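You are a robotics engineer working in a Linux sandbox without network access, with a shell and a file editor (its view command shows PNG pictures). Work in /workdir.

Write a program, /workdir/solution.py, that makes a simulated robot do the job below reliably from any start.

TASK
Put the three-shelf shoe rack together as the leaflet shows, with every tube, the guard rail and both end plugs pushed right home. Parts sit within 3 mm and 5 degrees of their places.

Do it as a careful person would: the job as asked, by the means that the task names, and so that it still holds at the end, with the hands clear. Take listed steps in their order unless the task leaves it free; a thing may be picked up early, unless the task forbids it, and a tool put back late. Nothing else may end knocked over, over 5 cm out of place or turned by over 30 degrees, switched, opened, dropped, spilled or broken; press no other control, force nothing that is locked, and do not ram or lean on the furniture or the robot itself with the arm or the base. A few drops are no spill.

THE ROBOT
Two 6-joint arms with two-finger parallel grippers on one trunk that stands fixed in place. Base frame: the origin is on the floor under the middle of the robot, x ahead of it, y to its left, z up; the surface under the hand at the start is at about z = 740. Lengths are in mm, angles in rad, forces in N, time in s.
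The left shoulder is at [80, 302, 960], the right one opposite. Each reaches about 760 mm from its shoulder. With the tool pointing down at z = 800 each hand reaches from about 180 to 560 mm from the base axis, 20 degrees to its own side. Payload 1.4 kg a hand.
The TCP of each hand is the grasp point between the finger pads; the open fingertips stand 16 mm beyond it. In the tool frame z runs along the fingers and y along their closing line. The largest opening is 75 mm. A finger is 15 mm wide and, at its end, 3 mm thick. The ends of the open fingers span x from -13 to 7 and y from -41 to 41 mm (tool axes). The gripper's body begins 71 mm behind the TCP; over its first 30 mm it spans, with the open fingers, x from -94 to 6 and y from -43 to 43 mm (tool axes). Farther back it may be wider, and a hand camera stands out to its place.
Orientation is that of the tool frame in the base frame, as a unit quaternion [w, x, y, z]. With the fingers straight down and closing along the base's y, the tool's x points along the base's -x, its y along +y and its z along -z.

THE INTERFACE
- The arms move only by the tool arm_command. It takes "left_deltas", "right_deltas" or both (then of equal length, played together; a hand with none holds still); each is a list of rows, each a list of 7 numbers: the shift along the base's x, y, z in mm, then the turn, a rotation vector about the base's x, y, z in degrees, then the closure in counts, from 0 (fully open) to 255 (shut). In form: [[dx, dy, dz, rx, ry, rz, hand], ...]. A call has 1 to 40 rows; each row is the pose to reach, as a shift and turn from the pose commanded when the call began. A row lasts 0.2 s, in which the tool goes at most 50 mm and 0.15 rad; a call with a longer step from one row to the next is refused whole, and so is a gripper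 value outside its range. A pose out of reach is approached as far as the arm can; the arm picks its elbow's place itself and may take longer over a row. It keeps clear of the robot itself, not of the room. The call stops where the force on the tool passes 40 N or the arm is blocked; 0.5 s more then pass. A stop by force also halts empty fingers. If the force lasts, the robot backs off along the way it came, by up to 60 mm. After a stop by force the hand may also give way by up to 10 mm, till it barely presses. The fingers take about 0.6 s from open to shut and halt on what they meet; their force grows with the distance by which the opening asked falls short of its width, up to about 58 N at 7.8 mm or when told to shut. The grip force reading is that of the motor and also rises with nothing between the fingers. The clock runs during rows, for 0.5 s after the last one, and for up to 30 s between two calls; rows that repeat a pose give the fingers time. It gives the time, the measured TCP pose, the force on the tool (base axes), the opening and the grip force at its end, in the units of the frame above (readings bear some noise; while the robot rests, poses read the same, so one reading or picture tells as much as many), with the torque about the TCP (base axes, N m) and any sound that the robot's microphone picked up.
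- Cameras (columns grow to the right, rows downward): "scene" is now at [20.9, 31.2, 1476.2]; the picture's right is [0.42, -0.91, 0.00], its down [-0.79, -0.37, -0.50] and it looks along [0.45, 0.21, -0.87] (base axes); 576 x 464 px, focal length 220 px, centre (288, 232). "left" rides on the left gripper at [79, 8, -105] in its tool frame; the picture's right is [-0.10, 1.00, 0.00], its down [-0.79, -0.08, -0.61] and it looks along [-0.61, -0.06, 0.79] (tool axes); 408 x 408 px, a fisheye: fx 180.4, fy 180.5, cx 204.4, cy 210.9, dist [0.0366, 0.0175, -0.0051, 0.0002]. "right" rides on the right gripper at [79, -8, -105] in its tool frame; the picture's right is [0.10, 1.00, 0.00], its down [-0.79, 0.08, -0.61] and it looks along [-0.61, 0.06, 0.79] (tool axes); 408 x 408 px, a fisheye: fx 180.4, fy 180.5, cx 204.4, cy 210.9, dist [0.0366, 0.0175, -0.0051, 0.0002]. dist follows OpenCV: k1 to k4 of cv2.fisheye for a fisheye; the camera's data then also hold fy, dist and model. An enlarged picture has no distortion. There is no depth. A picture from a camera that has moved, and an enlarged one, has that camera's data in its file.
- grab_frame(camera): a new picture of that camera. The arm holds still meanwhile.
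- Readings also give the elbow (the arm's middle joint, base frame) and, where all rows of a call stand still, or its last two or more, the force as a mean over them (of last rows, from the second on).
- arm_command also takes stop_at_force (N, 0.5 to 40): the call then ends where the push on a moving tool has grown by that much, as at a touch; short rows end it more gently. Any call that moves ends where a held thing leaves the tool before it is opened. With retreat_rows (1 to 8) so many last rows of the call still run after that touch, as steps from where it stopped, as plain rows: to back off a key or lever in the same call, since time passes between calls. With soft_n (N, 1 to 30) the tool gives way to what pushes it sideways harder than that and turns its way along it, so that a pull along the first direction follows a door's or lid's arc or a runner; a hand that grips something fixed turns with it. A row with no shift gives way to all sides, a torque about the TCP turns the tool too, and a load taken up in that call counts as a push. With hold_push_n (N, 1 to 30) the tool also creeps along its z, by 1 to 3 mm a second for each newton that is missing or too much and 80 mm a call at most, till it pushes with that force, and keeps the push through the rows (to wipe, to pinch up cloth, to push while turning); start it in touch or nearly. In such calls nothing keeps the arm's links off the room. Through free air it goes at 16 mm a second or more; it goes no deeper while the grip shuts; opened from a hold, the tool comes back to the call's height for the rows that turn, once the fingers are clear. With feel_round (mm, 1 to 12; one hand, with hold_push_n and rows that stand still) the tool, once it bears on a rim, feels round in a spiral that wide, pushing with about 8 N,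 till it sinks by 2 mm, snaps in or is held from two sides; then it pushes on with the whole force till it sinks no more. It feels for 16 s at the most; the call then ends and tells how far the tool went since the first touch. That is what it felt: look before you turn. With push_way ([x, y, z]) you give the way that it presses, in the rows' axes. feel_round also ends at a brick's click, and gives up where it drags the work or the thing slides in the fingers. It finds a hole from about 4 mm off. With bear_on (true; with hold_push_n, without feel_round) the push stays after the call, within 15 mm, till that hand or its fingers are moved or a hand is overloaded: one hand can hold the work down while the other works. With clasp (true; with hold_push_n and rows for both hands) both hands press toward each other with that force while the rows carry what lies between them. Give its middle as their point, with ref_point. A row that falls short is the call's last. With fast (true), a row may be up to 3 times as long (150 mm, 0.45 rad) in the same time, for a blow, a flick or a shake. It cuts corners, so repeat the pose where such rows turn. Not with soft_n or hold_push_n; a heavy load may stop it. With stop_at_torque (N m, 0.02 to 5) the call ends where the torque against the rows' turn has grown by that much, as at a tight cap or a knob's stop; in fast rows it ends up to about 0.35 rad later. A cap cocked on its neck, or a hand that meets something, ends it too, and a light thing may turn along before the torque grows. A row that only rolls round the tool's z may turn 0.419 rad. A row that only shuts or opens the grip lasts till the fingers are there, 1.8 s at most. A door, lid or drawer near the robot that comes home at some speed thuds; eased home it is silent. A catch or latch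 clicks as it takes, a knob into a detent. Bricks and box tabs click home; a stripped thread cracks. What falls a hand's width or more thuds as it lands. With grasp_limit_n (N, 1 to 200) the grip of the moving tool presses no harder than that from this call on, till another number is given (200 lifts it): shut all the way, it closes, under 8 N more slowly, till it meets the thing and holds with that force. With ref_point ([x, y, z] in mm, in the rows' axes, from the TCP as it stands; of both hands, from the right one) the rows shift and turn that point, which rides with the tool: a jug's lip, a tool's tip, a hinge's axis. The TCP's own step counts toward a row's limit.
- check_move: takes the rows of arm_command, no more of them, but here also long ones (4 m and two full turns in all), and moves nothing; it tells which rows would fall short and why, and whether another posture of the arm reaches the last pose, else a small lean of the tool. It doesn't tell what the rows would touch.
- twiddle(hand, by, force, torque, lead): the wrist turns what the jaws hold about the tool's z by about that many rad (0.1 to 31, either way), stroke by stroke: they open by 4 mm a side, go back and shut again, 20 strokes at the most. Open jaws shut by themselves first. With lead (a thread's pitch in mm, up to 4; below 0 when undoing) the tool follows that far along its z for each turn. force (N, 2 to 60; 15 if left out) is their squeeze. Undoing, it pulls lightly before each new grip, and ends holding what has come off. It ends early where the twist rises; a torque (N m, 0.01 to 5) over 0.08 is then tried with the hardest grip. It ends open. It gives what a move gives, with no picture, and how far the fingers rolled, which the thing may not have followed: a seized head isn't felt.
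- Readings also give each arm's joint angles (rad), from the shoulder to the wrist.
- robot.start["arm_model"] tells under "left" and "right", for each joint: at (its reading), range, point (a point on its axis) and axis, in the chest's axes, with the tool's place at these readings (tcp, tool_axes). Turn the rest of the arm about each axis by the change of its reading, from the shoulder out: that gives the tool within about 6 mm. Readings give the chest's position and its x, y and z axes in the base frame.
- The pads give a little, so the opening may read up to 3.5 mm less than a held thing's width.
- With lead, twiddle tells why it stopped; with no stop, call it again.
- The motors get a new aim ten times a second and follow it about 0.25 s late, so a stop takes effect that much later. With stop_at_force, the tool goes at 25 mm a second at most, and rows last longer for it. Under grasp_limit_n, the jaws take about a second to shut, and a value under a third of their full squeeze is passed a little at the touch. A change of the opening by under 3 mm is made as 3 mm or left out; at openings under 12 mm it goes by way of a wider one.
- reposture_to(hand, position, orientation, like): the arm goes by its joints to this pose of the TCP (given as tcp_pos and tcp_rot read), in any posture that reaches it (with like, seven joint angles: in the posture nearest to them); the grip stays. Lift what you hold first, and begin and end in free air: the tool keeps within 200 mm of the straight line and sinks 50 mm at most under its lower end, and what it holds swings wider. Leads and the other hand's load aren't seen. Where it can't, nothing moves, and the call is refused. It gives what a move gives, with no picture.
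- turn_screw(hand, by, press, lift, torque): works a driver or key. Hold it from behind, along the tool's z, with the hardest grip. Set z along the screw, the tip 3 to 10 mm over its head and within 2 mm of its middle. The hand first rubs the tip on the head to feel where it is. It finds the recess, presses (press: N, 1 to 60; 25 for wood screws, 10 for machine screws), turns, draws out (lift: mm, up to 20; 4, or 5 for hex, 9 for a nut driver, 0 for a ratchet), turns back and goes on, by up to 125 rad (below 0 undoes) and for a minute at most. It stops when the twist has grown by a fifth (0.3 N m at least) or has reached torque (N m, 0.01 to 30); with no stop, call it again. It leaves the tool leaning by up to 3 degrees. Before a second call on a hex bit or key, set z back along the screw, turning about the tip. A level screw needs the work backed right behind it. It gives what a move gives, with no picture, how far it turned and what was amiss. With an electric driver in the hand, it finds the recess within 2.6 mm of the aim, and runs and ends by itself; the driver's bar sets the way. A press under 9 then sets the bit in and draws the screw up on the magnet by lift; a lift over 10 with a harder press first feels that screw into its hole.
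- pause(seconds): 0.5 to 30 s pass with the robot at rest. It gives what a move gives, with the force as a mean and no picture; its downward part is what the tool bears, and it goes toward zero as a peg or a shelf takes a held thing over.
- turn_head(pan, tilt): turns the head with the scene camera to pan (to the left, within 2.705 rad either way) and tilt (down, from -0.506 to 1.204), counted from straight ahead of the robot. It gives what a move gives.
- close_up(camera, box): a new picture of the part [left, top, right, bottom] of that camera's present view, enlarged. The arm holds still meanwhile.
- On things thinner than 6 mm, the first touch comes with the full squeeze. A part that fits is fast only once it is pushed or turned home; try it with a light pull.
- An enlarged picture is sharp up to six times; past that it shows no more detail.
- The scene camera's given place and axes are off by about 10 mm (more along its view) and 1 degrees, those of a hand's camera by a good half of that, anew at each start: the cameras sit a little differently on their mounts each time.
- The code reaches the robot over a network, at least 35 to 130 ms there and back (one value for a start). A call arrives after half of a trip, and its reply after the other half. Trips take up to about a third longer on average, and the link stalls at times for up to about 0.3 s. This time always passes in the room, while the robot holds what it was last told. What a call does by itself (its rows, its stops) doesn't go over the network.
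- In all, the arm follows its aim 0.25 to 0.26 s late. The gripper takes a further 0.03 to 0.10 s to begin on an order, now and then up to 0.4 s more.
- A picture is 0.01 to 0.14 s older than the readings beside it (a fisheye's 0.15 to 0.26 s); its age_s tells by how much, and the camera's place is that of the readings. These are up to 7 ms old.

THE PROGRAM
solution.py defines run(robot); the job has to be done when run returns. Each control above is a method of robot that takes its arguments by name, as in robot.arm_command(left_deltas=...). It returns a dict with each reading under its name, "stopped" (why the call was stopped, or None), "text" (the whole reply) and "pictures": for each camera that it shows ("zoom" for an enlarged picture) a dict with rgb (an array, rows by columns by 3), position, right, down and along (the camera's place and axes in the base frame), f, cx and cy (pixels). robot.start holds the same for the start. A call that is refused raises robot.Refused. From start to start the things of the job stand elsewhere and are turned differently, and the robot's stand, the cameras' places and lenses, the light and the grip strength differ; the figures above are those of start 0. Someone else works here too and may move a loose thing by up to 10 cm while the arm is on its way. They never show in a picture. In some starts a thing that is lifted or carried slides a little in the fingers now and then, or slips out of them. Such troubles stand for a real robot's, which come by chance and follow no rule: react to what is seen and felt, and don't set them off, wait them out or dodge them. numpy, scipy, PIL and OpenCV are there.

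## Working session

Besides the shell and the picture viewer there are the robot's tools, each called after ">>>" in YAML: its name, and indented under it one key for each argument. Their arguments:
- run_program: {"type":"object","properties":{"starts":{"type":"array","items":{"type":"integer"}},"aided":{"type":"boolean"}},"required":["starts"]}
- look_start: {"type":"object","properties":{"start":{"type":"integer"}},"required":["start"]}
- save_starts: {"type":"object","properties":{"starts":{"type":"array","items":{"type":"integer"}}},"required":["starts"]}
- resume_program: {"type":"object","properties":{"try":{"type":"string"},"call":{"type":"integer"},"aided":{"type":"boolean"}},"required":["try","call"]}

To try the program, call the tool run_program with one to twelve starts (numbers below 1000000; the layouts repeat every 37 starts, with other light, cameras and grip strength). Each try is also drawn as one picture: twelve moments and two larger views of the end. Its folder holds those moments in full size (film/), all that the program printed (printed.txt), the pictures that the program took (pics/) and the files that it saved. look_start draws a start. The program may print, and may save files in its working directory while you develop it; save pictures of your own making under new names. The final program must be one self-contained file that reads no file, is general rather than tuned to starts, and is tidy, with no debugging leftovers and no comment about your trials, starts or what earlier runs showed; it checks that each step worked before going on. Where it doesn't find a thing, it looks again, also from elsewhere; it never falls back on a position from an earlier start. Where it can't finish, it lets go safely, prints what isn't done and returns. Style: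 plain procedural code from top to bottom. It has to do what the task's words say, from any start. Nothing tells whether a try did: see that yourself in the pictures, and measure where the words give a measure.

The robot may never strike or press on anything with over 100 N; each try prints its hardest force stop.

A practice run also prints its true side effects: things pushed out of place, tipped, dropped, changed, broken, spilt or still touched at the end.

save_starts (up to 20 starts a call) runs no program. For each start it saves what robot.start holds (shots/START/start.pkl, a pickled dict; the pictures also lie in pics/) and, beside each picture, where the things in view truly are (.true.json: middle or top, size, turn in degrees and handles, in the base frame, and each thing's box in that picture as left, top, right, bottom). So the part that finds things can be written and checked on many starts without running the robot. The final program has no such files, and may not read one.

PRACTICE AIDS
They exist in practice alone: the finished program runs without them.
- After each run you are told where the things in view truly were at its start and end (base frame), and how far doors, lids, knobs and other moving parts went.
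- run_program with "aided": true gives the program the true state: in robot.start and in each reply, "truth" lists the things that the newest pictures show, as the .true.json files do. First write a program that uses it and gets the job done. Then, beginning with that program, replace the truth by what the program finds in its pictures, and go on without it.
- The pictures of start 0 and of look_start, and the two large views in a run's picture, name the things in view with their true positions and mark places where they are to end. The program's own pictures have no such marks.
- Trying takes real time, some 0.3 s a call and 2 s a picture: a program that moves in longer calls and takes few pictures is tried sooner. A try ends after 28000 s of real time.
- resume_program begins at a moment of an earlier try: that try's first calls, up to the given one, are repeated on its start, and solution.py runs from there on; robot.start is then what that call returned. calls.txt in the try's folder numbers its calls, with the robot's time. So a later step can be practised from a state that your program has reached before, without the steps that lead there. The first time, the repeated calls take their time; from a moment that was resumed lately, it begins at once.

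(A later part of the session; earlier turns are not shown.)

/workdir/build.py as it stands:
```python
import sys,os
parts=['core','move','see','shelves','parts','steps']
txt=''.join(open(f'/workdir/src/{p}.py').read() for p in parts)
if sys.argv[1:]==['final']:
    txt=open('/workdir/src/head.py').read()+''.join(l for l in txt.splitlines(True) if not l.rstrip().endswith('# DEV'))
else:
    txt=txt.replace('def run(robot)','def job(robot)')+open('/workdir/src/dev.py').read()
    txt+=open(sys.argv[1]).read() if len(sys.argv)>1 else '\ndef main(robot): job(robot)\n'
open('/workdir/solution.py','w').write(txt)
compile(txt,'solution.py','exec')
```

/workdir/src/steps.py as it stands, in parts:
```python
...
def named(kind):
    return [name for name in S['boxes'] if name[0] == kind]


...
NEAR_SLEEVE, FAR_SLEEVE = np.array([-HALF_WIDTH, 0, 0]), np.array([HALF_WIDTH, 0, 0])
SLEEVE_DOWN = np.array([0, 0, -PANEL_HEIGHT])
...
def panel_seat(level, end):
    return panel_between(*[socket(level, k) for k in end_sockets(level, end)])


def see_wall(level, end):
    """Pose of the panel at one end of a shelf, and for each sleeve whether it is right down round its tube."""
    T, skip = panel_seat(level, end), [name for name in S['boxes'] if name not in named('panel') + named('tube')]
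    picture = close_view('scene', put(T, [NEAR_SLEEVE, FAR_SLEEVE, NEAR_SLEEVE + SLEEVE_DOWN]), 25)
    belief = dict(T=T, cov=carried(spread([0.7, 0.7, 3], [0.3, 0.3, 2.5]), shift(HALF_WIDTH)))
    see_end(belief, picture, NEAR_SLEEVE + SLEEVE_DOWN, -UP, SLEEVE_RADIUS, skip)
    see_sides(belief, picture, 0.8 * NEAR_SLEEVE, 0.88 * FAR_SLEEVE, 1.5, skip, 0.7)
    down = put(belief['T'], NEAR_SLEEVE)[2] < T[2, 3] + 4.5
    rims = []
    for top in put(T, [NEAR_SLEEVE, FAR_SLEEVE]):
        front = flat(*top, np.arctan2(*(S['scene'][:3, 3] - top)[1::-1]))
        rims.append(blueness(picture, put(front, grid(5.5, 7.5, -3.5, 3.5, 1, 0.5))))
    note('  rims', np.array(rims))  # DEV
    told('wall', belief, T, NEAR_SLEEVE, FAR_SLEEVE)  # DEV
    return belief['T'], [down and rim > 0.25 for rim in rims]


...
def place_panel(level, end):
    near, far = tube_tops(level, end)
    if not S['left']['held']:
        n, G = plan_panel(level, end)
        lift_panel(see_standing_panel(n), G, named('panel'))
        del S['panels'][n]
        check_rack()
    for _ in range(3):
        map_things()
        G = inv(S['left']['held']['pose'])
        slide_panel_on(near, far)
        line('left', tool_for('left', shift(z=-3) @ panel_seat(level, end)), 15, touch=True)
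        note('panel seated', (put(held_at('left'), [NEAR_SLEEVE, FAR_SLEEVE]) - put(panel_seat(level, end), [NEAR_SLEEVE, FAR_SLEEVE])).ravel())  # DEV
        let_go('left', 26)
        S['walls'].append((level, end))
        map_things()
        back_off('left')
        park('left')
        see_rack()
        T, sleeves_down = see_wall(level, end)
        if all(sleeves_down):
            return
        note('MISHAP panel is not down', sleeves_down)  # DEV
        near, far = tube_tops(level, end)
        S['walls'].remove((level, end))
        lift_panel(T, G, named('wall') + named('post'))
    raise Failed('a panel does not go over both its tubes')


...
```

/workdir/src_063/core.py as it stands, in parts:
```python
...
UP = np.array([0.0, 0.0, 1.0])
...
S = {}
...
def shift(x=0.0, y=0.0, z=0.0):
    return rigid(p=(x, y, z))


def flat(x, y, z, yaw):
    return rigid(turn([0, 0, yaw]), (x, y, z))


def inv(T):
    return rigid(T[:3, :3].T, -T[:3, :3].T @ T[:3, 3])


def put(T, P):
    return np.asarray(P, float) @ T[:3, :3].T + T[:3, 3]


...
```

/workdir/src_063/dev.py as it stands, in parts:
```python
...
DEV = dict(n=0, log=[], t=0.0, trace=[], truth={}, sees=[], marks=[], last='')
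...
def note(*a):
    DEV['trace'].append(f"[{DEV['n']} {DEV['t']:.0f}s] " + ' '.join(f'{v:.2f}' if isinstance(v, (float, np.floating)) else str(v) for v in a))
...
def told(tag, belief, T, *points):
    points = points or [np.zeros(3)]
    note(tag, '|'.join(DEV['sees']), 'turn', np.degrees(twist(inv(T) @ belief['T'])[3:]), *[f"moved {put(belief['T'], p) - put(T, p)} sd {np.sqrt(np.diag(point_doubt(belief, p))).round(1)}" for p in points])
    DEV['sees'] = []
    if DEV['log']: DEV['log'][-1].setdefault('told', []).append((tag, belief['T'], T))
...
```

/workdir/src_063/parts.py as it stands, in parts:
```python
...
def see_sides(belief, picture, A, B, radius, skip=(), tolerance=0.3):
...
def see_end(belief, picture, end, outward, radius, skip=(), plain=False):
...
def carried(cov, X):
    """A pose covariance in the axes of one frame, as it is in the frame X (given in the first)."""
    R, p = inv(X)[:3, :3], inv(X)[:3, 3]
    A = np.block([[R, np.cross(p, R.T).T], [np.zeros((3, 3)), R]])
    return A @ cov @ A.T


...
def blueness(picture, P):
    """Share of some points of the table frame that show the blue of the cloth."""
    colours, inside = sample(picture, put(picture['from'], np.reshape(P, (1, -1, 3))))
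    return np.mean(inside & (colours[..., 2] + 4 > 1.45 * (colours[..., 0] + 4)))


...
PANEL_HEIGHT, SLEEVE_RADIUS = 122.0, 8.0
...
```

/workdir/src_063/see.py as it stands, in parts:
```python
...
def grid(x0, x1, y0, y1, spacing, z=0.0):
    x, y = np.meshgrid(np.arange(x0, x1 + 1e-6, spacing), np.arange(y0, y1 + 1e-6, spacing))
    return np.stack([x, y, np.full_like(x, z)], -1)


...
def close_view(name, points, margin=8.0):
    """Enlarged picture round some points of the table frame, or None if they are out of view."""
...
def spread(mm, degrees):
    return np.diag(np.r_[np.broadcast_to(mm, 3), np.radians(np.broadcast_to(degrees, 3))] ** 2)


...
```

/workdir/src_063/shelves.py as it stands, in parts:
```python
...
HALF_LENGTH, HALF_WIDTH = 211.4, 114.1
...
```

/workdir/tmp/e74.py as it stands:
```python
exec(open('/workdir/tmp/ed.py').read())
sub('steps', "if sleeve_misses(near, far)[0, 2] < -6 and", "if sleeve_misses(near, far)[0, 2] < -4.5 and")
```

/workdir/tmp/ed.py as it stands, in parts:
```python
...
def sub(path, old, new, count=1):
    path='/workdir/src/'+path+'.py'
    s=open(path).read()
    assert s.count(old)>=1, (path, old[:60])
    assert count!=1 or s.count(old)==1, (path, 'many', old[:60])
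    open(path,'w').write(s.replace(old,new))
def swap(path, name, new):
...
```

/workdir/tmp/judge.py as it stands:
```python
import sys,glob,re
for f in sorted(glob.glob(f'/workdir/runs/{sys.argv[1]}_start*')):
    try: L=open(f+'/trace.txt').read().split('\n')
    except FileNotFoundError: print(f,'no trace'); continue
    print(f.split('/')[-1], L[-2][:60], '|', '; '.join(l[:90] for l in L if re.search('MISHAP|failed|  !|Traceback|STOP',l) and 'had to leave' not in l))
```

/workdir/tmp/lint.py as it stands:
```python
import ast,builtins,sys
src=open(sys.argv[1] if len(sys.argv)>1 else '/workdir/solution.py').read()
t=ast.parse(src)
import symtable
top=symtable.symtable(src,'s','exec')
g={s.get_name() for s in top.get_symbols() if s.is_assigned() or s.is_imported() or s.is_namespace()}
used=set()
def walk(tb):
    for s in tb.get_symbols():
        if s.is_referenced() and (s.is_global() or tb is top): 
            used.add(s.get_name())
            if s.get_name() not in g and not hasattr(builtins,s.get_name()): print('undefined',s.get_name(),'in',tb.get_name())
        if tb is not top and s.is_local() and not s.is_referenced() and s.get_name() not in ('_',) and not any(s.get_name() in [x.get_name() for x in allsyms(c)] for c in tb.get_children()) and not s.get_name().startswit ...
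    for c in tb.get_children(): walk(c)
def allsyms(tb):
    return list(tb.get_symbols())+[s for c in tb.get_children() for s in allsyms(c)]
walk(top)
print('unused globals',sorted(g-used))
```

View /workdir/tmp/a.png

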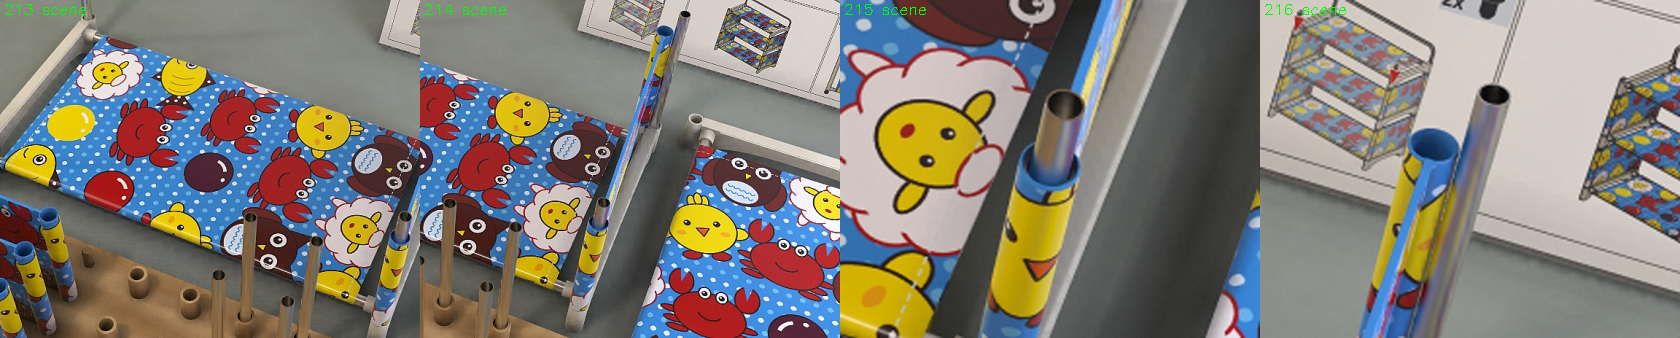

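```bash
cd /workdir && cat > tmp/k2.py <<'EOF'
import glob,re,numpy as np
np.set_printoptions(precision=2,suppress=True,linewidth=200)
R=[]
for f in sorted(glob.glob('runs/05[0-9]_*/trace.txt')+glob.glob('runs/06[0-9]_*/trace.txt')):
    L=open(f).read().split('\n')
    for i,l in enumerate(L):
        if '  rims' in l and 'wall' in L[i+1]:
            rims=[float(x) for x in re.findall(r'-?\d+\.\d*',l.split('rims')[1])]
            m=re.findall(r'moved \[(.*?)\] sd \[(.*?)\]',L[i+1])
            if len(m)<2: continue
            far=np.array(m[1][0].split(),float); sd=np.array(m[1][1].split(),float)
            R.append((f[5:18],l.split(']')[0],rims,far,sd,'MISHAP' in L[i+2],L[i+1].split('wall')[1].split('turn')[0]))
print(len(R))
print('lowest rims')
for r in sorted(R,key=lambda r:min(r[2]))[:16]: print(*r)
print('largest far moves')
for r in sorted(R,key=lambda r:-np.hypot(*r[3][:2]))[:12]: print(*r)
print('not seen', sum(r[4][1]>5 for r in R))
for r in R:
    if r[4][1]>5: print(*r)
EOF
python3 tmp/k2.py | cut -c1-190
```

```text
225
lowest rims
064_start372/ [214 366s [0.96, 0.21] [ 0.01 12.32  0.98] [0.7 0.6 1.2] True  scene end 3.1 s0|scene sides 2.1 s3 
058_start118/ [405 752s [1.0, 0.46] [ 0.16 -2.63  1.2 ] [0.7 2.3 1.2] False  scene end 3.4 s0|scene sides 1.3 s8 
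060_start202/ [438 808s [1.0, 0.5] [0.01 0.03 0.13] [0.7 2.1 1.2] False  scene end 3.7 s0|scene sides 1.5 s4 
061_start196/ [423 788s [1.0, 0.54] [ 0.22 -2.74  1.83] [0.7 1.8 1.2] False  scene end 4.0 s0|scene sides 1.4 s10 
054_start32/t [399 721s [1.0, 0.58] [ 0.08 -0.1   0.22] [0.7 2.3 1.2] False  scene end 3.2 s0|scene sides 1.3 s7 
058_start60/t [411 742s [1.0, 0.58] [ 0.07 -0.62  0.46] [0.7 2.4 1.2] False  scene end 3.9 s0|scene sides 1.5 s6 
061_start198/ [425 767s [1.0, 0.58] [ 0.18 -2.7   1.89] [0.7 2.  1.2] False  scene end 3.9 s0|scene sides 1.5 s7 
061_start232/ [412 746s [1.0, 0.58] [0.01 0.   0.32] [ 0.7 10.   1.2] False  scene end 3.8 s0|scene sides 1.6 s39 NO 
064_start384/ [445 788s [1.0, 0.58] [ 0.17 -3.76  2.11] [0.7 2.3 1.2] False  scene end 3.4 s1|scene sides 1.3 s16 
058_start74/t [410 741s [1.0, 0.62] [ 0.16 -2.66  1.69] [0.7 2.  1.2] False  scene end 3.7 s0|scene sides 1.4 s8 
060_start197/ [420 776s [1.0, 0.62] [ 0.06 -0.87  0.35] [0.7 2.5 1.2] False  scene end 3.9 s0|scene sides 1.4 s6 
060_start200/ [421 796s [1.0, 0.62] [ 0.06 -0.2   0.45] [0.7 2.4 1.2] False  scene end 3.5 s0|scene sides 1.3 s7 
063_start308/ [476 874s [1.0, 0.62] [ 0.17 -2.51  1.38] [0.7 1.8 1.2] False  scene end 3.6 s0|scene sides 1.5 s8 
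064_start372/ [476 853s [1.0, 0.62] [ 0.1  -2.77  1.7 ] [0.7 2.1 1.2] False  scene end 3.8 s0|scene sides 1.5 s7 
064_start381/ [449 786s [0.96, 0.62] [ 0.15 -3.61  2.19] [0.7 1.8 1.2] False  scene end 4.0 s1|scene sides 1.5 s16 
058_start78/t [237 418s [0.96, 0.67] [ 0.04 -0.76  1.21] [0.7 1.5 1.3] False  scene end 3.2 s0|scene sides 1.4 s4 
largest far moves
064_start372/ [214 366s [0.96, 0.21] [ 0.01 12.32  0.98] [0.7 0.6 1.2] True  scene end 3.1 s0|scene sides 2.1 s3 
061_start229/ [237 419s [0.96, 0.92] [ 0.31 -5.46  4.7 ] [0.7 1.4 1.2] True  scene end 2.8 s3|scene sides 1.6 s18 
061_start230/ [409 738s [1.0, 1.0] [ 0.09 -4.29  2.62] [0.7 2.2 1.3] False  scene end 3.7 s1|scene sides 1.4 s11 
060_start199/ [431 791s [1.0, 0.92] [ 0.16 -3.95  2.28] [0.7 2.3 1.2] False  scene end 3.8 s1|scene sides 1.4 s12 
054_start8/tr [241 426s [0.92, 0.88] [ 0.3  -3.82  2.96] [0.7 1.5 1.3] False  scene end 3.3 s1|scene sides 1.5 s7 
064_start384/ [445 788s [1.0, 0.58] [ 0.17 -3.76  2.11] [0.7 2.3 1.2] False  scene end 3.4 s1|scene sides 1.3 s16 
054_start8/tr [421 771s [1.0, 0.88] [-0.16  3.7   0.71] [0.7 1.8 1.3] False  scene end 3.8 s0|scene sides 1.7 s7 
060_start203/ [428 784s [1.0, 0.67] [ 0.22 -3.69  1.72] [0.7 1.8 1.2] False  scene end 4.1 s0|scene sides 1.4 s8 
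064_start381/ [449 786s [0.96, 0.62] [ 0.15 -3.61  2.19] [0.7 1.8 1.2] False  scene end 4.0 s1|scene sides 1.5 s16 
061_start238/ [413 743s [1.0, 1.0] [ 0.11 -3.61  1.76] [0.7 1.7 1.2] False  scene end 3.4 s0|scene sides 1.3 s8 
060_start195/ [460 816s [1.0, 0.67] [ 0.13 -3.52  1.82] [0.7 2.1 1.2] False  scene end 4.0 s0|scene sides 1.5 s9 
061_start231/ [427 774s [1.0, 0.79] [ 0.17 -3.51  2.18] [0.7 2.1 1.2] False  scene end 3.4 s1|scene sides 1.4 s9 
not seen 3
061_start229/ [266 467s [1.0, 0.92] [0.2  0.1  5.44] [ 0.7 10.   1.2] True  scene end 2.6 s3|scene sides 1.6 s25 NO 
061_start232/ [412 746s [1.0, 0.58] [0.01 0.   0.32] [ 0.7 10.   1.2] False  scene end 3.8 s0|scene sides 1.6 s39 NO 
062_start259/ [532 837s [1.0, 0.83] [0.05 0.01 1.91] [ 0.7 10.   1.2] False  scene end 3.7 s0|scene sides 1.3 s24 NO 
```

```bash
cd /workdir && cat > tmp/e75.py <<'EOF'
exec(open('/workdir/tmp/ed.py').read())
swap('steps', 'see_wall', '''def see_wall(level, end):
    """Pose of the panel at one end of a shelf, and whether both its sleeves are right down round their tubes."""
    T, skip = panel_seat(level, end), [name for name in S['boxes'] if name not in named('panel') + named('tube')]
    picture = close_view('scene', put(T, [NEAR_SLEEVE, FAR_SLEEVE, NEAR_SLEEVE + SLEEVE_DOWN]), 25)
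    belief = dict(T=T, cov=carried(spread([0.7, 0.7, 3], [0.3, 0.3, 2.5]), shift(HALF_WIDTH)))
    see_end(belief, picture, NEAR_SLEEVE + SLEEVE_DOWN, -UP, SLEEVE_RADIUS, skip)
    see_sides(belief, picture, 0.8 * NEAR_SLEEVE, 0.88 * FAR_SLEEVE, 1.5, skip, 0.7)
    near, far = put(inv(T) @ belief['T'], [NEAR_SLEEVE, FAR_SLEEVE])
    rims = []
    for top in put(T, [NEAR_SLEEVE, FAR_SLEEVE]):
        front = flat(*top, np.arctan2(*(S['scene'][:3, 3] - top)[1::-1]))
        rims.append(blueness(picture, put(front, grid(5.5, 7.5, -3.5, 3.5, 1, 0.5))))
    note('  rims', np.array(rims))  # DEV
    told('wall', belief, T, NEAR_SLEEVE, FAR_SLEEVE)  # DEV
    return belief['T'], near[2] < 4.5 and abs(far[1]) < 8 and min(rims) > 0.33
''')
sub('steps', '''        T, sleeves_down = see_wall(level, end)
        if all(sleeves_down):
            return
        note('MISHAP panel is not down', sleeves_down)  # DEV''', '''        T, down = see_wall(level, end)
        if down:
            return
        note('MISHAP panel is not down')  # DEV''')
EOF
python3 tmp/e75.py && python3 build.py && grep -n "def see_wall" -B3 -A20 src/steps.py | tail -8; grep -c see_wall src/steps.py
```

```text
833-    told('wall', belief, T, NEAR_SLEEVE, FAR_SLEEVE)  # DEV
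834-    return belief['T'], near[2] < 4.5 and abs(far[1]) < 8 and min(rims) > 0.33
835-
836-
837-def lift_panel(T, G, skip):
838-    """Take the panel at T by its near sleeve and lift it off what it stands on."""
839-    grip('left', T, T @ G, T @ G @ SLEEVE_APPROACH, 22, SLEEVE_WIDTH,
840-         lambda: rod_is_there(T @ shift(*NEAR_SLEEVE), SLEEVE_RADIUS, skip))
2
```

>>> run_program:
  starts: [386,387,388,389,390,391,392,394,395,396,397,398]

```text
start 386: the program ran to its end; ended at 1116 s after 583 calls; force stops 0; side effects: none; picture: runs/065_start386/film.png
truly, at the start (base frame, mm): printed rack shelf middle [551.0, 353.0, 759.0], turned -93.0 degrees; printed rack shelf middle [479.0, 768.0, 759.0], turned -3.0 degrees; printed rack shelf middle [452.0, -65.0, 759.0], turned 0.0 degrees; upright rack tube middle [309.0, 294.0, 833.0], turned -90.0 degrees; upright rack tube middle [309.0, 243.0, 833.0], turned -90.0 degrees; upright rack tube middle [309.0, 191.0, 833.0], turned -90.0 degrees; upright rack tube middle [309.0, 139.0, 833.0], turned -90.0 degrees; upright rack tube middle [365.0, 294.0, 833.0], turned -90.0 degrees; upright rack tube middle [365.0, 242.0, 833.0], turned -90.0 degrees; upright rack tube middle [365.0, 191.0, 833.0], turned -90.0 degrees; upright rack tube middle [365.0, 138.0, 833.0], turned -90.0 degrees; stiff rack panel middle [259.0, 466.0, 812.0], turned -90.0 degrees; stiff rack panel middle [296.0, 465.0, 812.0], turned -90.0 degrees; stiff rack panel middle [333.0, 465.0, 812.0], turned -90.0 degrees; stiff rack panel middle [370.0, 465.0, 812.0], turned -90.0 degrees; rack end plug middle [259.0, 260.0, 766.0], turned -90.0 degrees
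truly, at the end (base frame, mm): printed rack shelf middle [553.0, 297.0, 759.0], turned -90.0 degrees; printed rack shelf middle [553.0, 297.0, 926.0], turned -90.0 degrees; printed rack shelf middle [554.0, 297.0, 1093.0], turned -90.0 degrees; upright rack tube middle [667.0, 85.0, 842.0], turned -120.0 degrees; upright rack tube middle [668.0, 508.0, 842.0], turned -71.0 degrees; upright rack tube middle [667.0, 85.0, 1009.0], turned -41.0 degrees; upright rack tube middle [439.0, 86.0, 1009.0], turned -87.0 degrees; upright rack tube middle [439.0, 85.0, 842.0], turned -103.0 degrees; upright rack tube middle [440.0, 508.0, 842.0], turned 5.0 degrees; upright rack tube middle [668.0, 508.0, 1009.0], turned -34.0 degrees; upright rack tube middle [440.0, 509.0, 1009.0], turned -44.0 degrees; stiff rack panel middle [554.0, 509.0, 839.0], turned -180.0 degrees; stiff rack panel middle [552.0, 85.0, 1006.0], turned 180.0 degrees; stiff rack panel middle [554.0, 508.0, 1006.0], turned 180.0 degrees; stiff rack panel middle [553.0, 85.0, 839.0], turned 180.0 degrees; rack end plug middle [441.0, 509.0, 1110.0], turned -2.0 degrees
The rack is put together.

start 387: the program ran to its end; ended at 1102 s after 591 calls; force stops 0; side effects: none; picture: runs/065_start387/film.png
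truly, at the start (base frame, mm): printed rack shelf middle [605.0, 354.0, 759.0], turned -92.0 degrees; printed rack shelf middle [525.0, 767.0, 759.0], turned -2.0 degrees; printed rack shelf middle [475.0, -59.0, 759.0], turned 0.0 degrees; upright rack tube middle [359.0, 294.0, 833.0], turned -90.0 degrees; upright rack tube middle [359.0, 243.0, 833.0], turned -90.0 degrees; upright rack tube middle [359.0, 191.0, 833.0], turned -90.0 degrees; upright rack tube middle [359.0, 138.0, 833.0], turned -90.0 degrees; upright rack tube middle [415.0, 294.0, 833.0], turned -90.0 degrees; upright rack tube middle [415.0, 242.0, 833.0], turned -90.0 degrees; upright rack tube middle [415.0, 191.0, 833.0], turned -90.0 degrees; upright rack tube middle [415.0, 138.0, 833.0], turned -90.0 degrees; stiff rack panel middle [309.0, 465.0, 812.0], turned -90.0 degrees; stiff rack panel middle [346.0, 465.0, 812.0], turned -90.0 degrees; stiff rack panel middle [383.0, 465.0, 812.0], turned -90.0 degrees; stiff rack panel middle [420.0, 465.0, 812.0], turned -90.0 degrees; rack end plug middle [309.0, 260.0, 766.0], turned -90.0 degrees
truly, at the end (base frame, mm): printed rack shelf middle [579.0, 301.0, 759.0], turned -90.0 degrees; printed rack shelf middle [579.0, 301.0, 926.0], turned -90.0 degrees; printed rack shelf middle [579.0, 302.0, 1093.0], turned -90.0 degrees; stiff rack panel middle [580.0, 512.0, 839.0], turned 180.0 degrees; stiff rack panel middle [580.0, 513.0, 1006.0], turned 179.0 degrees; stiff rack panel middle [577.0, 90.0, 1006.0], turned 180.0 degrees; stiff rack panel middle [577.0, 89.0, 839.0], turned 180.0 degrees; rack end plug middle [464.0, 91.0, 1110.0], turned -77.0 degrees; rack end plug middle [466.0, 514.0, 1110.0], turned -33.0 degrees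; bent guard rail middle [693.0, 301.0, 1134.0], turned -90.0 degrees; small red t-shirt middle [471.0, -315.0, 776.0], its own corners (two of the hem, then the upper outer ends) [[475.0, -394.0, 745.0], [467.0, -322.0, 745.0], [569.0, -266.0, 745.0], [394.0, -370.0, 745.0]], the middle of its top edge [494.0, -231.0, 749.0], 20% lying open; washing basket middle [480.0, -318.0, 785.0], turned 0.0 degrees
The rack is put together.

start 388: the program ran to its end; ended at 1108 s after 586 calls; force stops 0; side effects: none; picture: runs/065_start388/film.png
truly, at the start (base frame, mm): printed rack shelf middle [598.0, 349.0, 759.0], turned -91.0 degrees; printed rack shelf middle [510.0, 760.0, 759.0], turned -1.0 degrees; printed rack shelf middle [500.0, -70.0, 759.0], turned 0.0 degrees; upright rack tube middle [359.0, 294.0, 833.0], turned -90.0 degrees; upright rack tube middle [359.0, 243.0, 833.0], turned -90.0 degrees; upright rack tube middle [359.0, 191.0, 833.0], turned -90.0 degrees; upright rack tube middle [359.0, 138.0, 833.0], turned -90.0 degrees; upright rack tube middle [415.0, 294.0, 833.0], turned -90.0 degrees; upright rack tube middle [415.0, 242.0, 833.0], turned -90.0 degrees; upright rack tube middle [415.0, 191.0, 833.0], turned -90.0 degrees; upright rack tube middle [415.0, 138.0, 833.0], turned -90.0 degrees; stiff rack panel middle [309.0, 465.0, 812.0], turned -90.0 degrees; stiff rack panel middle [346.0, 465.0, 812.0], turned -90.0 degrees; stiff rack panel middle [383.0, 465.0, 812.0], turned -90.0 degrees; stiff rack panel middle [420.0, 465.0, 812.0], turned -90.0 degrees; rack end plug middle [309.0, 260.0, 766.0], turned -90.0 degrees
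truly, at the end (base frame, mm): printed rack shelf middle [563.0, 300.0, 759.0], turned -90.0 degrees; printed rack shelf middle [564.0, 300.0, 926.0], turned -90.0 degrees; printed rack shelf middle [564.0, 299.0, 1093.0], turned -90.0 degrees; stiff rack panel middle [564.0, 512.0, 839.0], turned 180.0 degrees; stiff rack panel middle [565.0, 512.0, 1006.0], turned 180.0 degrees; stiff rack panel middle [563.0, 88.0, 1006.0], turned 180.0 degrees; stiff rack panel middle [562.0, 88.0, 839.0], turned 180.0 degrees; rack end plug middle [449.0, 88.0, 1110.0], turned -77.0 degrees; rack end plug middle [451.0, 511.0, 1110.0], turned -19.0 degrees; bent guard rail middle [678.0, 299.0, 1134.0], turned -90.0 degrees; small red t-shirt middle [471.0, -315.0, 776.0], its own corners (two of the hem, then the upper outer ends) [[475.0, -394.0, 745.0], [467.0, -322.0, 745.0], [569.0, -266.0, 745.0], [394.0, -370.0, 745.0]], the middle of its top edge [494.0, -231.0, 749.0], 20% lying open; washing basket middle [480.0, -318.0, 785.0], turned 0.0 degrees
The rack is put together.

start 389: the program ran to its end; ended at 1132 s after 584 calls; force stops 0; side effects: none; picture: runs/065_start389/film.png
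truly, at the start (base frame, mm): printed rack shelf middle [615.0, 331.0, 759.0], turned -90.0 degrees; printed rack shelf middle [521.0, 741.0, 759.0], turned 0.0 degrees; printed rack shelf middle [500.0, -70.0, 759.0], turned 0.0 degrees; upright rack tube middle [365.0, 284.0, 833.0], turned -90.0 degrees; upright rack tube middle [365.0, 233.0, 833.0], turned -90.0 degrees; upright rack tube middle [365.0, 181.0, 833.0], turned -90.0 degrees; upright rack tube middle [365.0, 128.0, 833.0], turned -90.0 degrees; upright rack tube middle [421.0, 284.0, 833.0], turned -90.0 degrees; upright rack tube middle [421.0, 232.0, 833.0], turned -90.0 degrees; upright rack tube middle [421.0, 181.0, 833.0], turned -90.0 degrees; upright rack tube middle [421.0, 128.0, 833.0], turned -90.0 degrees; stiff rack panel middle [314.0, 455.0, 812.0], turned -90.0 degrees; stiff rack panel middle [351.0, 455.0, 812.0], turned -90.0 degrees; stiff rack panel middle [388.0, 455.0, 812.0], turned -90.0 degrees; stiff rack panel middle [425.0, 455.0, 812.0], turned -90.0 degrees; rack end plug middle [315.0, 250.0, 766.0], turned -90.0 degrees
truly, at the end (base frame, mm): printed rack shelf middle [576.0, 301.0, 759.0], turned -91.0 degrees; printed rack shelf middle [576.0, 301.0, 926.0], turned -91.0 degrees; printed rack shelf middle [577.0, 301.0, 1093.0], turned -91.0 degrees; upright rack tube middle [466.0, 515.0, 1009.0], turned -66.0 degrees; stiff rack panel middle [579.0, 513.0, 839.0], turned 179.0 degrees; stiff rack panel middle [580.0, 513.0, 1006.0], turned 179.0 degrees; stiff rack panel middle [573.0, 89.0, 1006.0], turned 179.0 degrees; stiff rack panel middle [573.0, 89.0, 839.0], turned 179.0 degrees; rack end plug middle [459.0, 92.0, 1110.0], turned -72.0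 degrees; rack end plug middle [467.0, 515.0, 1110.0], turned -34.0 degrees; bent guard rail middle [691.0, 299.0, 1134.0], turned -91.0 degrees; small red t-shirt middle [471.0, -315.0, 776.0], its own corners (two of the hem, then the upper outer ends) [[475.0, -394.0, 745.0], [467.0, -322.0, 745.0], [569.0, -266.0, 745.0], [394.0, -370.0, 745.0]], the middle of its top edge [494.0, -231.0, 749.0], 20% lying open; washing basket middle [480.0, -318.0, 785.0], turned 0.0 degrees
The rack is put together.

start 390: the program ran to its end; ended at 1138 s after 605 calls; force stops 0; side effects: none; picture: runs/065_start390/film.png
truly, at the start (base frame, mm): printed rack shelf middle [595.0, 340.0, 759.0], turned -90.0 degrees; printed rack shelf middle [500.0, 750.0, 759.0], turned 0.0 degrees; printed rack shelf middle [465.0, -61.0, 759.0], turned -1.0 degrees; upright rack tube middle [359.0, 294.0, 833.0], turned -90.0 degrees; upright rack tube middle [359.0, 243.0, 833.0], turned -90.0 degrees; upright rack tube middle [359.0, 191.0, 833.0], turned -90.0 degrees; upright rack tube middle [359.0, 138.0, 833.0], turned -90.0 degrees; upright rack tube middle [415.0, 294.0, 833.0], turned -90.0 degrees; upright rack tube middle [415.0, 242.0, 833.0], turned -90.0 degrees; upright rack tube middle [415.0, 191.0, 833.0], turned -90.0 degrees; upright rack tube middle [415.0, 138.0, 833.0], turned -90.0 degrees; stiff rack panel middle [309.0, 465.0, 812.0], turned -90.0 degrees; stiff rack panel middle [346.0, 465.0, 812.0], turned -90.0 degrees; stiff rack panel middle [383.0, 465.0, 812.0], turned -90.0 degrees; stiff rack panel middle [420.0, 465.0, 812.0], turned -90.0 degrees; rack end plug middle [309.0, 260.0, 766.0], turned -90.0 degrees
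truly, at the end (base frame, mm): printed rack shelf middle [563.0, 297.0, 759.0], turned -90.0 degrees; printed rack shelf middle [564.0, 297.0, 926.0], turned -91.0 degrees; printed rack shelf middle [564.0, 297.0, 1093.0], turned -91.0 degrees; stiff rack panel middle [566.0, 509.0, 839.0], turned 179.0 degrees; stiff rack panel middle [567.0, 509.0, 1006.0], turned 179.0 degrees; stiff rack panel middle [561.0, 85.0, 1006.0], turned 179.0 degrees; stiff rack panel middle [562.0, 85.0, 839.0], turned 180.0 degrees; rack end plug middle [448.0, 87.0, 1110.0], turned -78.0 degrees; rack end plug middle [453.0, 510.0, 1110.0], turned -31.0 degrees; bent guard rail middle [678.0, 296.0, 1134.0], turned -91.0 degrees; small red t-shirt middle [471.0, -315.0, 776.0], its own corners (two of the hem, then the upper outer ends) [[475.0, -394.0, 745.0], [467.0, -322.0, 745.0], [569.0, -266.0, 745.0], [394.0, -370.0, 745.0]], the middle of its top edge [494.0, -231.0, 749.0], 20% lying open; washing basket middle [480.0, -318.0, 785.0], turned 0.0 degrees
The rack is put together.

start 391: the program ran to its end; ended at 1107 s after 590 calls; force stops 0; side effects: none; picture: runs/065_start391/film.png
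truly, at the start (base frame, mm): printed rack shelf middle [595.0, 340.0, 759.0], turned -90.0 degrees; printed rack shelf middle [500.0, 750.0, 759.0], turned 0.0 degrees; printed rack shelf middle [497.0, -60.0, 759.0], turned 1.0 degrees; upright rack tube middle [359.0, 294.0, 833.0], turned -90.0 degrees; upright rack tube middle [359.0, 243.0, 833.0], turned -90.0 degrees; upright rack tube middle [359.0, 191.0, 833.0], turned -90.0 degrees; upright rack tube middle [359.0, 138.0, 833.0], turned -90.0 degrees; upright rack tube middle [415.0, 294.0, 833.0], turned -90.0 degrees; upright rack tube middle [415.0, 242.0, 833.0], turned -90.0 degrees; upright rack tube middle [415.0, 191.0, 833.0], turned -90.0 degrees; upright rack tube middle [415.0, 138.0, 833.0], turned -90.0 degrees; stiff rack panel middle [309.0, 465.0, 812.0], turned -90.0 degrees; stiff rack panel middle [346.0, 465.0, 812.0], turned -90.0 degrees; stiff rack panel middle [383.0, 465.0, 812.0], turned -90.0 degrees; stiff rack panel middle [420.0, 465.0, 812.0], turned -90.0 degrees; rack end plug middle [309.0, 260.0, 766.0], turned -90.0 degrees
truly, at the end (base frame, mm): printed rack shelf middle [588.0, 301.0, 759.0], turned -90.0 degrees; printed rack shelf middle [589.0, 300.0, 926.0], turned -90.0 degrees; printed rack shelf middle [589.0, 300.0, 1093.0], turned -90.0 degrees; stiff rack panel middle [587.0, 512.0, 839.0], turned -180.0 degrees; stiff rack panel middle [591.0, 89.0, 1006.0], turned -180.0 degrees; stiff rack panel middle [587.0, 512.0, 1006.0], turned -180.0 degrees; stiff rack panel middle [590.0, 89.0, 839.0], turned -180.0 degrees; rack end plug middle [474.0, 511.0, 1110.0], turned -23.0 degrees; rack end plug middle [476.0, 88.0, 1110.0], turned -63.0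 degrees; bent guard rail middle [703.0, 300.0, 1134.0], turned -90.0 degrees; small red t-shirt middle [471.0, -315.0, 776.0], its own corners (two of the hem, then the upper outer ends) [[475.0, -394.0, 745.0], [467.0, -322.0, 745.0], [569.0, -266.0, 745.0], [394.0, -370.0, 745.0]], the middle of its top edge [494.0, -231.0, 749.0], 20% lying open; washing basket middle [480.0, -318.0, 785.0], turned 0.0 degrees
The rack is put together.

start 392: the program ran to its end; ended at 1102 s after 598 calls; force stops 0; side effects: none; picture: runs/065_start392/film.png
truly, at the start (base frame, mm): printed rack shelf middle [595.0, 340.0, 759.0], turned -90.0 degrees; printed rack shelf middle [548.0, 777.0, 759.0], turned -2.0 degrees; printed rack shelf middle [500.0, -70.0, 759.0], turned 0.0 degrees; upright rack tube middle [359.0, 294.0, 833.0], turned -90.0 degrees; upright rack tube middle [359.0, 243.0, 833.0], turned -90.0 degrees; upright rack tube middle [359.0, 191.0, 833.0], turned -90.0 degrees; upright rack tube middle [359.0, 138.0, 833.0], turned -90.0 degrees; upright rack tube middle [415.0, 294.0, 833.0], turned -90.0 degrees; upright rack tube middle [415.0, 242.0, 833.0], turned -90.0 degrees; upright rack tube middle [415.0, 191.0, 833.0], turned -90.0 degrees; upright rack tube middle [415.0, 138.0, 833.0], turned -90.0 degrees; stiff rack panel middle [309.0, 465.0, 812.0], turned -90.0 degrees; stiff rack panel middle [346.0, 465.0, 812.0], turned -90.0 degrees; stiff rack panel middle [383.0, 465.0, 812.0], turned -90.0 degrees; stiff rack panel middle [420.0, 465.0, 812.0], turned -90.0 degrees; rack end plug middle [309.0, 260.0, 766.0], turned -90.0 degrees
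truly, at the end (base frame, mm): printed rack shelf middle [585.0, 309.0, 759.0], turned -90.0 degrees; printed rack shelf middle [585.0, 309.0, 926.0], turned -90.0 degrees; printed rack shelf middle [586.0, 309.0, 1093.0], turned -90.0 degrees; upright rack tube middle [473.0, 521.0, 1009.0], turned -51.0 degrees; stiff rack panel middle [586.0, 520.0, 839.0], turned 180.0 degrees; stiff rack panel middle [584.0, 98.0, 1006.0], turned 180.0 degrees; stiff rack panel middle [586.0, 520.0, 1006.0], turned 180.0 degrees; stiff rack panel middle [585.0, 97.0, 839.0], turned 180.0 degrees; rack end plug middle [473.0, 521.0, 1110.0], turned -23.0 degrees; rack end plug middle [470.0, 98.0, 1110.0], turned -62.0 degrees; bent guard rail middle [700.0, 308.0, 1134.0], turned -90.0 degrees; small red t-shirt middle [471.0, -315.0, 776.0], its own corners (two of the hem, then the upper outer ends) [[475.0, -394.0, 745.0], [467.0, -322.0, 745.0], [569.0, -266.0, 745.0], [394.0, -370.0, 745.0]], the middle of its top edge [494.0, -231.0, 749.0], 20% lying open; washing basket middle [480.0, -318.0, 785.0], turned 0.0 degrees
The rack is put together.

start 394: the program ran to its end; ended at 1176 s after 605 calls; force stops 0; side effects: none; picture: runs/065_start394/film.png
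truly, at the start (base frame, mm): printed rack shelf middle [595.0, 344.0, 759.0], turned -91.0 degrees; printed rack shelf middle [507.0, 756.0, 759.0], turned -1.0 degrees; printed rack shelf middle [500.0, -70.0, 759.0], turned 0.0 degrees; upright rack tube middle [363.0, 292.0, 833.0], turned -90.0 degrees; upright rack tube middle [363.0, 241.0, 833.0], turned -90.0 degrees; upright rack tube middle [363.0, 189.0, 833.0], turned -90.0 degrees; upright rack tube middle [364.0, 136.0, 833.0], turned -90.0 degrees; upright rack tube middle [419.0, 293.0, 833.0], turned -90.0 degrees; upright rack tube middle [419.0, 241.0, 833.0], turned -90.0 degrees; upright rack tube middle [419.0, 189.0, 833.0], turned -90.0 degrees; upright rack tube middle [420.0, 137.0, 833.0], turned -90.0 degrees; stiff rack panel middle [312.0, 463.0, 812.0], turned -90.0 degrees; stiff rack panel middle [349.0, 463.0, 812.0], turned -90.0 degrees; stiff rack panel middle [386.0, 463.0, 812.0], turned -90.0 degrees; stiff rack panel middle [423.0, 463.0, 812.0], turned -90.0 degrees; rack end plug middle [313.0, 258.0, 766.0], turned -90.0 degrees
truly, at the end (base frame, mm): printed rack shelf middle [589.0, 289.0, 759.0], turned -91.0 degrees; printed rack shelf middle [588.0, 289.0, 926.0], turned -91.0 degrees; printed rack shelf middle [588.0, 288.0, 1093.0], turned -91.0 degrees; stiff rack panel middle [591.0, 500.0, 839.0], turned 179.0 degrees; stiff rack panel middle [591.0, 500.0, 1006.0], turned 179.0 degrees; stiff rack panel middle [584.0, 78.0, 1006.0], turned 179.0 degrees; stiff rack panel middle [585.0, 77.0, 839.0], turned 179.0 degrees; rack end plug middle [477.0, 502.0, 1110.0], turned -24.0 degrees; rack end plug middle [471.0, 79.0, 1110.0], turned -64.0 degrees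; bent guard rail middle [702.0, 286.0, 1134.0], turned -91.0 degrees; small red t-shirt middle [471.0, -315.0, 776.0], its own corners (two of the hem, then the upper outer ends) [[475.0, -394.0, 745.0], [467.0, -322.0, 745.0], [569.0, -266.0, 745.0], [394.0, -370.0, 745.0]], the middle of its top edge [494.0, -231.0, 749.0], 20% lying open; washing basket middle [480.0, -318.0, 785.0], turned 0.0 degrees
The rack is put together.

start 395: the program ran to its end; ended at 1113 s after 597 calls; force stops 0; side effects: none; picture: runs/065_start395/film.png
truly, at the start (base frame, mm): printed rack shelf middle [658.0, 362.0, 759.0], turned -89.0 degrees; printed rack shelf middle [553.0, 770.0, 759.0], turned 1.0 degrees; printed rack shelf middle [565.0, -58.0, 759.0], turned 0.0 degrees; upright rack tube middle [409.0, 294.0, 833.0], turned -90.0 degrees; upright rack tube middle [409.0, 243.0, 833.0], turned -90.0 degrees; upright rack tube middle [409.0, 191.0, 833.0], turned -90.0 degrees; upright rack tube middle [409.0, 138.0, 833.0], turned -90.0 degrees; upright rack tube middle [465.0, 294.0, 833.0], turned -90.0 degrees; upright rack tube middle [465.0, 242.0, 833.0], turned -90.0 degrees; upright rack tube middle [465.0, 191.0, 833.0], turned -90.0 degrees; upright rack tube middle [465.0, 138.0, 833.0], turned -90.0 degrees; stiff rack panel middle [359.0, 465.0, 812.0], turned -90.0 degrees; stiff rack panel middle [396.0, 465.0, 812.0], turned -90.0 degrees; stiff rack panel middle [433.0, 465.0, 812.0], turned -90.0 degrees; stiff rack panel middle [470.0, 465.0, 812.0], turned -90.0 degrees; rack end plug middle [359.0, 260.0, 766.0], turned -90.0 degrees
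truly, at the end (base frame, mm): printed rack shelf middle [616.0, 304.0, 759.0], turned -90.0 degrees; printed rack shelf middle [617.0, 304.0, 926.0], turned -90.0 degrees; printed rack shelf middle [618.0, 304.0, 1093.0], turned -90.0 degrees; upright rack tube middle [505.0, 516.0, 1009.0], turned -69.0 degrees; stiff rack panel middle [618.0, 515.0, 839.0], turned 180.0 degrees; stiff rack panel middle [619.0, 515.0, 1006.0], turned 180.0 degrees; stiff rack panel middle [617.0, 92.0, 1006.0], turned 180.0 degrees; stiff rack panel middle [617.0, 92.0, 839.0], turned -180.0 degrees; rack end plug middle [503.0, 93.0, 1110.0], turned -109.0 degrees; rack end plug middle [505.0, 516.0, 1110.0], turned -53.0 degrees; bent guard rail middle [732.0, 303.0, 1134.0], turned -90.0 degrees; small red t-shirt middle [521.0, -315.0, 776.0], its own corners (two of the hem, then the upper outer ends) [[525.0, -394.0, 745.0], [517.0, -322.0, 745.0], [619.0, -266.0, 745.0], [444.0, -370.0, 745.0]], the middle of its top edge [544.0, -231.0, 749.0], 20% lying open
The rack is put together.

start 396: the program ran to its end; ended at 1081 s after 575 calls; force stops 0; side effects: none; picture: runs/065_start396/film.png
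truly, at the start (base frame, mm): printed rack shelf middle [603.0, 346.0, 759.0], turned -90.0 degrees; printed rack shelf middle [511.0, 757.0, 759.0], turned 0.0 degrees; printed rack shelf middle [500.0, -70.0, 759.0], turned 0.0 degrees; upright rack tube middle [359.0, 294.0, 833.0], turned -90.0 degrees; upright rack tube middle [359.0, 243.0, 833.0], turned -90.0 degrees; upright rack tube middle [359.0, 191.0, 833.0], turned -90.0 degrees; upright rack tube middle [359.0, 138.0, 833.0], turned -90.0 degrees; upright rack tube middle [415.0, 294.0, 833.0], turned -90.0 degrees; upright rack tube middle [415.0, 242.0, 833.0], turned -90.0 degrees; upright rack tube middle [415.0, 191.0, 833.0], turned -90.0 degrees; upright rack tube middle [415.0, 138.0, 833.0], turned -90.0 degrees; stiff rack panel middle [309.0, 465.0, 812.0], turned -90.0 degrees; stiff rack panel middle [346.0, 465.0, 812.0], turned -90.0 degrees; stiff rack panel middle [383.0, 465.0, 812.0], turned -90.0 degrees; stiff rack panel middle [420.0, 465.0, 812.0], turned -90.0 degrees; rack end plug middle [309.0, 260.0, 766.0], turned -90.0 degrees
truly, at the end (base frame, mm): printed rack shelf middle [563.0, 299.0, 759.0], turned -90.0 degrees; printed rack shelf middle [563.0, 300.0, 926.0], turned -90.0 degrees; printed rack shelf middle [563.0, 300.0, 1093.0], turned -90.0 degrees; upright rack tube middle [449.0, 511.0, 1009.0], turned -79.0 degrees; stiff rack panel middle [563.0, 512.0, 839.0], turned -180.0 degrees; stiff rack panel middle [562.0, 512.0, 1006.0], turned -180.0 degrees; stiff rack panel middle [563.0, 89.0, 1006.0], turned -180.0 degrees; stiff rack panel middle [564.0, 88.0, 839.0], turned -180.0 degrees; rack end plug middle [449.0, 512.0, 1110.0], turned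 -33.0 degrees; rack end plug middle [450.0, 89.0, 1110.0], turned -77.0 degrees; bent guard rail middle [678.0, 301.0, 1134.0], turned -90.0 degrees; small red t-shirt middle [471.0, -315.0, 776.0], its own corners (two of the hem, then the upper outer ends) [[475.0, -394.0, 745.0], [467.0, -322.0, 745.0], [569.0, -266.0, 745.0], [394.0, -370.0, 745.0]], the middle of its top edge [494.0, -231.0, 749.0], 20% lying open; washing basket middle [480.0, -318.0, 785.0], turned 0.0 degrees
The rack is put together.

start 397: the program ran to its end; ended at 1138 s after 591 calls; force stops 0; side effects: none; picture: runs/065_start397/film.png
truly, at the start (base frame, mm): printed rack shelf middle [658.0, 354.0, 759.0], turned -92.0 degrees; printed rack shelf middle [579.0, 767.0, 759.0], turned -2.0 degrees; printed rack shelf middle [550.0, -70.0, 759.0], turned 0.0 degrees; upright rack tube middle [409.0, 298.0, 833.0], turned -93.0 degrees; upright rack tube middle [407.0, 247.0, 833.0], turned -93.0 degrees; upright rack tube middle [404.0, 195.0, 833.0], turned -93.0 degrees; upright rack tube middle [401.0, 143.0, 833.0], turned -93.0 degrees; upright rack tube middle [465.0, 295.0, 833.0], turned -93.0 degrees; upright rack tube middle [462.0, 243.0, 833.0], turned -93.0 degrees; upright rack tube middle [459.0, 192.0, 833.0], turned -93.0 degrees; upright rack tube middle [456.0, 140.0, 833.0], turned -93.0 degrees; stiff rack panel middle [369.0, 472.0, 812.0], turned -93.0 degrees; stiff rack panel middle [406.0, 470.0, 812.0], turned -93.0 degrees; stiff rack panel middle [443.0, 467.0, 812.0], turned -93.0 degrees; stiff rack panel middle [480.0, 465.0, 812.0], turned -93.0 degrees; rack end plug middle [357.0, 267.0, 766.0], turned -93.0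 degrees
truly, at the end (base frame, mm): printed rack shelf middle [631.0, 310.0, 759.0], turned -89.0 degrees; printed rack shelf middle [631.0, 310.0, 926.0], turned -89.0 degrees; printed rack shelf middle [631.0, 310.0, 1093.0], turned -90.0 degrees; stiff rack panel middle [628.0, 522.0, 839.0], turned -179.0 degrees; stiff rack panel middle [629.0, 521.0, 1006.0], turned -179.0 degrees; stiff rack panel middle [633.0, 99.0, 1006.0], turned -180.0 degrees; stiff rack panel middle [634.0, 98.0, 839.0], turned -179.0 degrees; rack end plug middle [519.0, 98.0, 1110.0], turned -111.0 degrees; rack end plug middle [516.0, 521.0, 1110.0], turned -60.0 degrees; bent guard rail middle [746.0, 311.0, 1134.0], turned -90.0 degrees; small red t-shirt middle [521.0, -315.0, 776.0], its own corners (two of the hem, then the upper outer ends) [[525.0, -394.0, 745.0], [517.0, -322.0, 745.0], [619.0, -266.0, 745.0], [444.0, -370.0, 745.0]], the middle of its top edge [544.0, -231.0, 749.0], 20% lying open
The rack is put together.

start 398: the program ran to its end; ended at 1063 s after 561 calls; force stops 0; side effects: none; picture: runs/065_start398/film.png
truly, at the start (base frame, mm): printed rack shelf middle [595.0, 340.0, 759.0], turned -90.0 degrees; printed rack shelf middle [500.0, 750.0, 759.0], turned 0.0 degrees; printed rack shelf middle [486.0, -64.0, 759.0], turned 0.0 degrees; upright rack tube middle [358.0, 300.0, 833.0], turned -92.0 degrees; upright rack tube middle [357.0, 249.0, 833.0], turned -92.0 degrees; upright rack tube middle [355.0, 197.0, 833.0], turned -92.0 degrees; upright rack tube middle [354.0, 145.0, 833.0], turned -92.0 degrees; upright rack tube middle [414.0, 299.0, 833.0], turned -92.0 degrees; upright rack tube middle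 [413.0, 247.0, 833.0], turned -92.0 degrees; upright rack tube middle [411.0, 195.0, 833.0], turned -92.0 degrees; upright rack tube middle [410.0, 143.0, 833.0], turned -92.0 degrees; stiff rack panel middle [313.0, 472.0, 812.0], turned -92.0 degrees; stiff rack panel middle [350.0, 471.0, 812.0], turned -92.0 degrees; stiff rack panel middle [387.0, 470.0, 812.0], turned -92.0 degrees; stiff rack panel middle [424.0, 469.0, 812.0], turned -92.0 degrees; rack end plug middle [307.0, 267.0, 766.0], turned -92.0 degrees
truly, at the end (base frame, mm): printed rack shelf middle [573.0, 302.0, 759.0], turned -90.0 degrees; printed rack shelf middle [573.0, 302.0, 926.0], turned -91.0 degrees; printed rack shelf middle [574.0, 302.0, 1093.0], turned -91.0 degrees; stiff rack panel middle [575.0, 514.0, 839.0], turned 180.0 degrees; stiff rack panel middle [576.0, 514.0, 1006.0], turned 179.0 degrees; stiff rack panel middle [571.0, 91.0, 1006.0], turned 179.0 degrees; stiff rack panel middle [572.0, 90.0, 839.0], turned 180.0 degrees; rack end plug middle [462.0, 515.0, 1110.0], turned -33.0 degrees; rack end plug middle [457.0, 92.0, 1110.0], turned -78.0 degrees; bent guard rail middle [688.0, 301.0, 1134.0], turned -91.0 degrees; small red t-shirt middle [471.0, -315.0, 776.0], its own corners (two of the hem, then the upper outer ends) [[475.0, -394.0, 745.0], [467.0, -322.0, 745.0], [569.0, -266.0, 745.0], [394.0, -370.0, 745.0]], the middle of its top edge [494.0, -231.0, 749.0], 20% lying open; washing basket middle [480.0, -318.0, 785.0], turned 0.0 degrees
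The rack is put together.
```

```bash
cd /workdir; python3 tmp/judge.py 065; rm -rf src_065; cp -r src src_065; python3 build.py final; awk 'length>120' solution.py; python3 tmp/lint2.py; python3 tmp/lint.py | grep -v "unused local"; wc solution.py; grep -n "note(\|DEV\|truth\|open(\|pickle\|traceback" solution.py; grep -n "#" solution.py | grep -v "# ------" | cut -c1-160
```

```text
065_start386 [583 1115s] CHECK end_plugs at call 583 real 1589 | 
065_start387 [591 1101s] CHECK end_plugs at call 591 real 1540 | 
065_start388 [586 1107s] CHECK end_plugs at call 586 real 1546 | 
065_start389 [584 1131s] CHECK end_plugs at call 584 real 1518 | 
065_start390 [605 1137s] CHECK end_plugs at call 605 real 1532 | 
065_start391 [590 1106s] CHECK end_plugs at call 590 real 1579 | 
065_start392 [598 1102s] CHECK end_plugs at call 598 real 1483 | 
065_start394 [605 1175s] CHECK end_plugs at call 605 real 1656 | 
065_start395 [597 1113s] CHECK end_plugs at call 597 real 1491 | 
065_start396 [575 1080s] CHECK end_plugs at call 575 real 1552 | 
065_start397 [591 1138s] CHECK end_plugs at call 591 real 1521 | 
065_start398 [561 1063s] CHECK end_plugs at call 561 real 1549 | 
returns unused ['bring_panel_to', 'carry_out', 'draw_rail_out', 'find_panels', 'find_plugs', 'find_rails', 'find_tubes', 'grip', 'hand_over', 'place_plug', 'push_shelf_out', 'put_down', 'see_far_sleeve', 'see_plug_tip', 'slide_board', 'take_shelf']
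never given route ['room']
never given search_print ['reach']
never given rod_sides ['slack']
unused globals ['run']
  2801  16386 124457 solution.py
16:# Lengths are in mm. Poses are 4x4 matrices in the table frame, which is the
17:# base frame as the scene camera sees it, levelled on the shelves.
101:# Each arm carries an error model that is learned from its camera's pictures:
102:# joint offsets, sag, play, a passing joint error, its foot and its camera mount.
256:# The joints are soft, so every row leads the wanted posture by what friction
257:# and the held weight will take away again.
405:# Things are boxes in S['boxes']; the arm, and what it holds, is a set of balls.
902:# A shelf's frame lies in the plane of its socket rims, with x along its length.
1036:# Tubes, sleeves, the rail and the plugs are seen by their outlines. An outline
1037:# mark is (picture, point of the part, pixel where it shows, normal of the edge in
1038:# mm per pixel). A belief is a part's pose and its covariance, in the part's axes.
1259:# A tube's frame lies at its top. A panel's lies in the middle of its upper edge
1260:# and the rail's in the middle of its bar, with x along them. All have z up.
1267:# Round openings: radius and width of the rim, weight of its outer edge, least score.
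```

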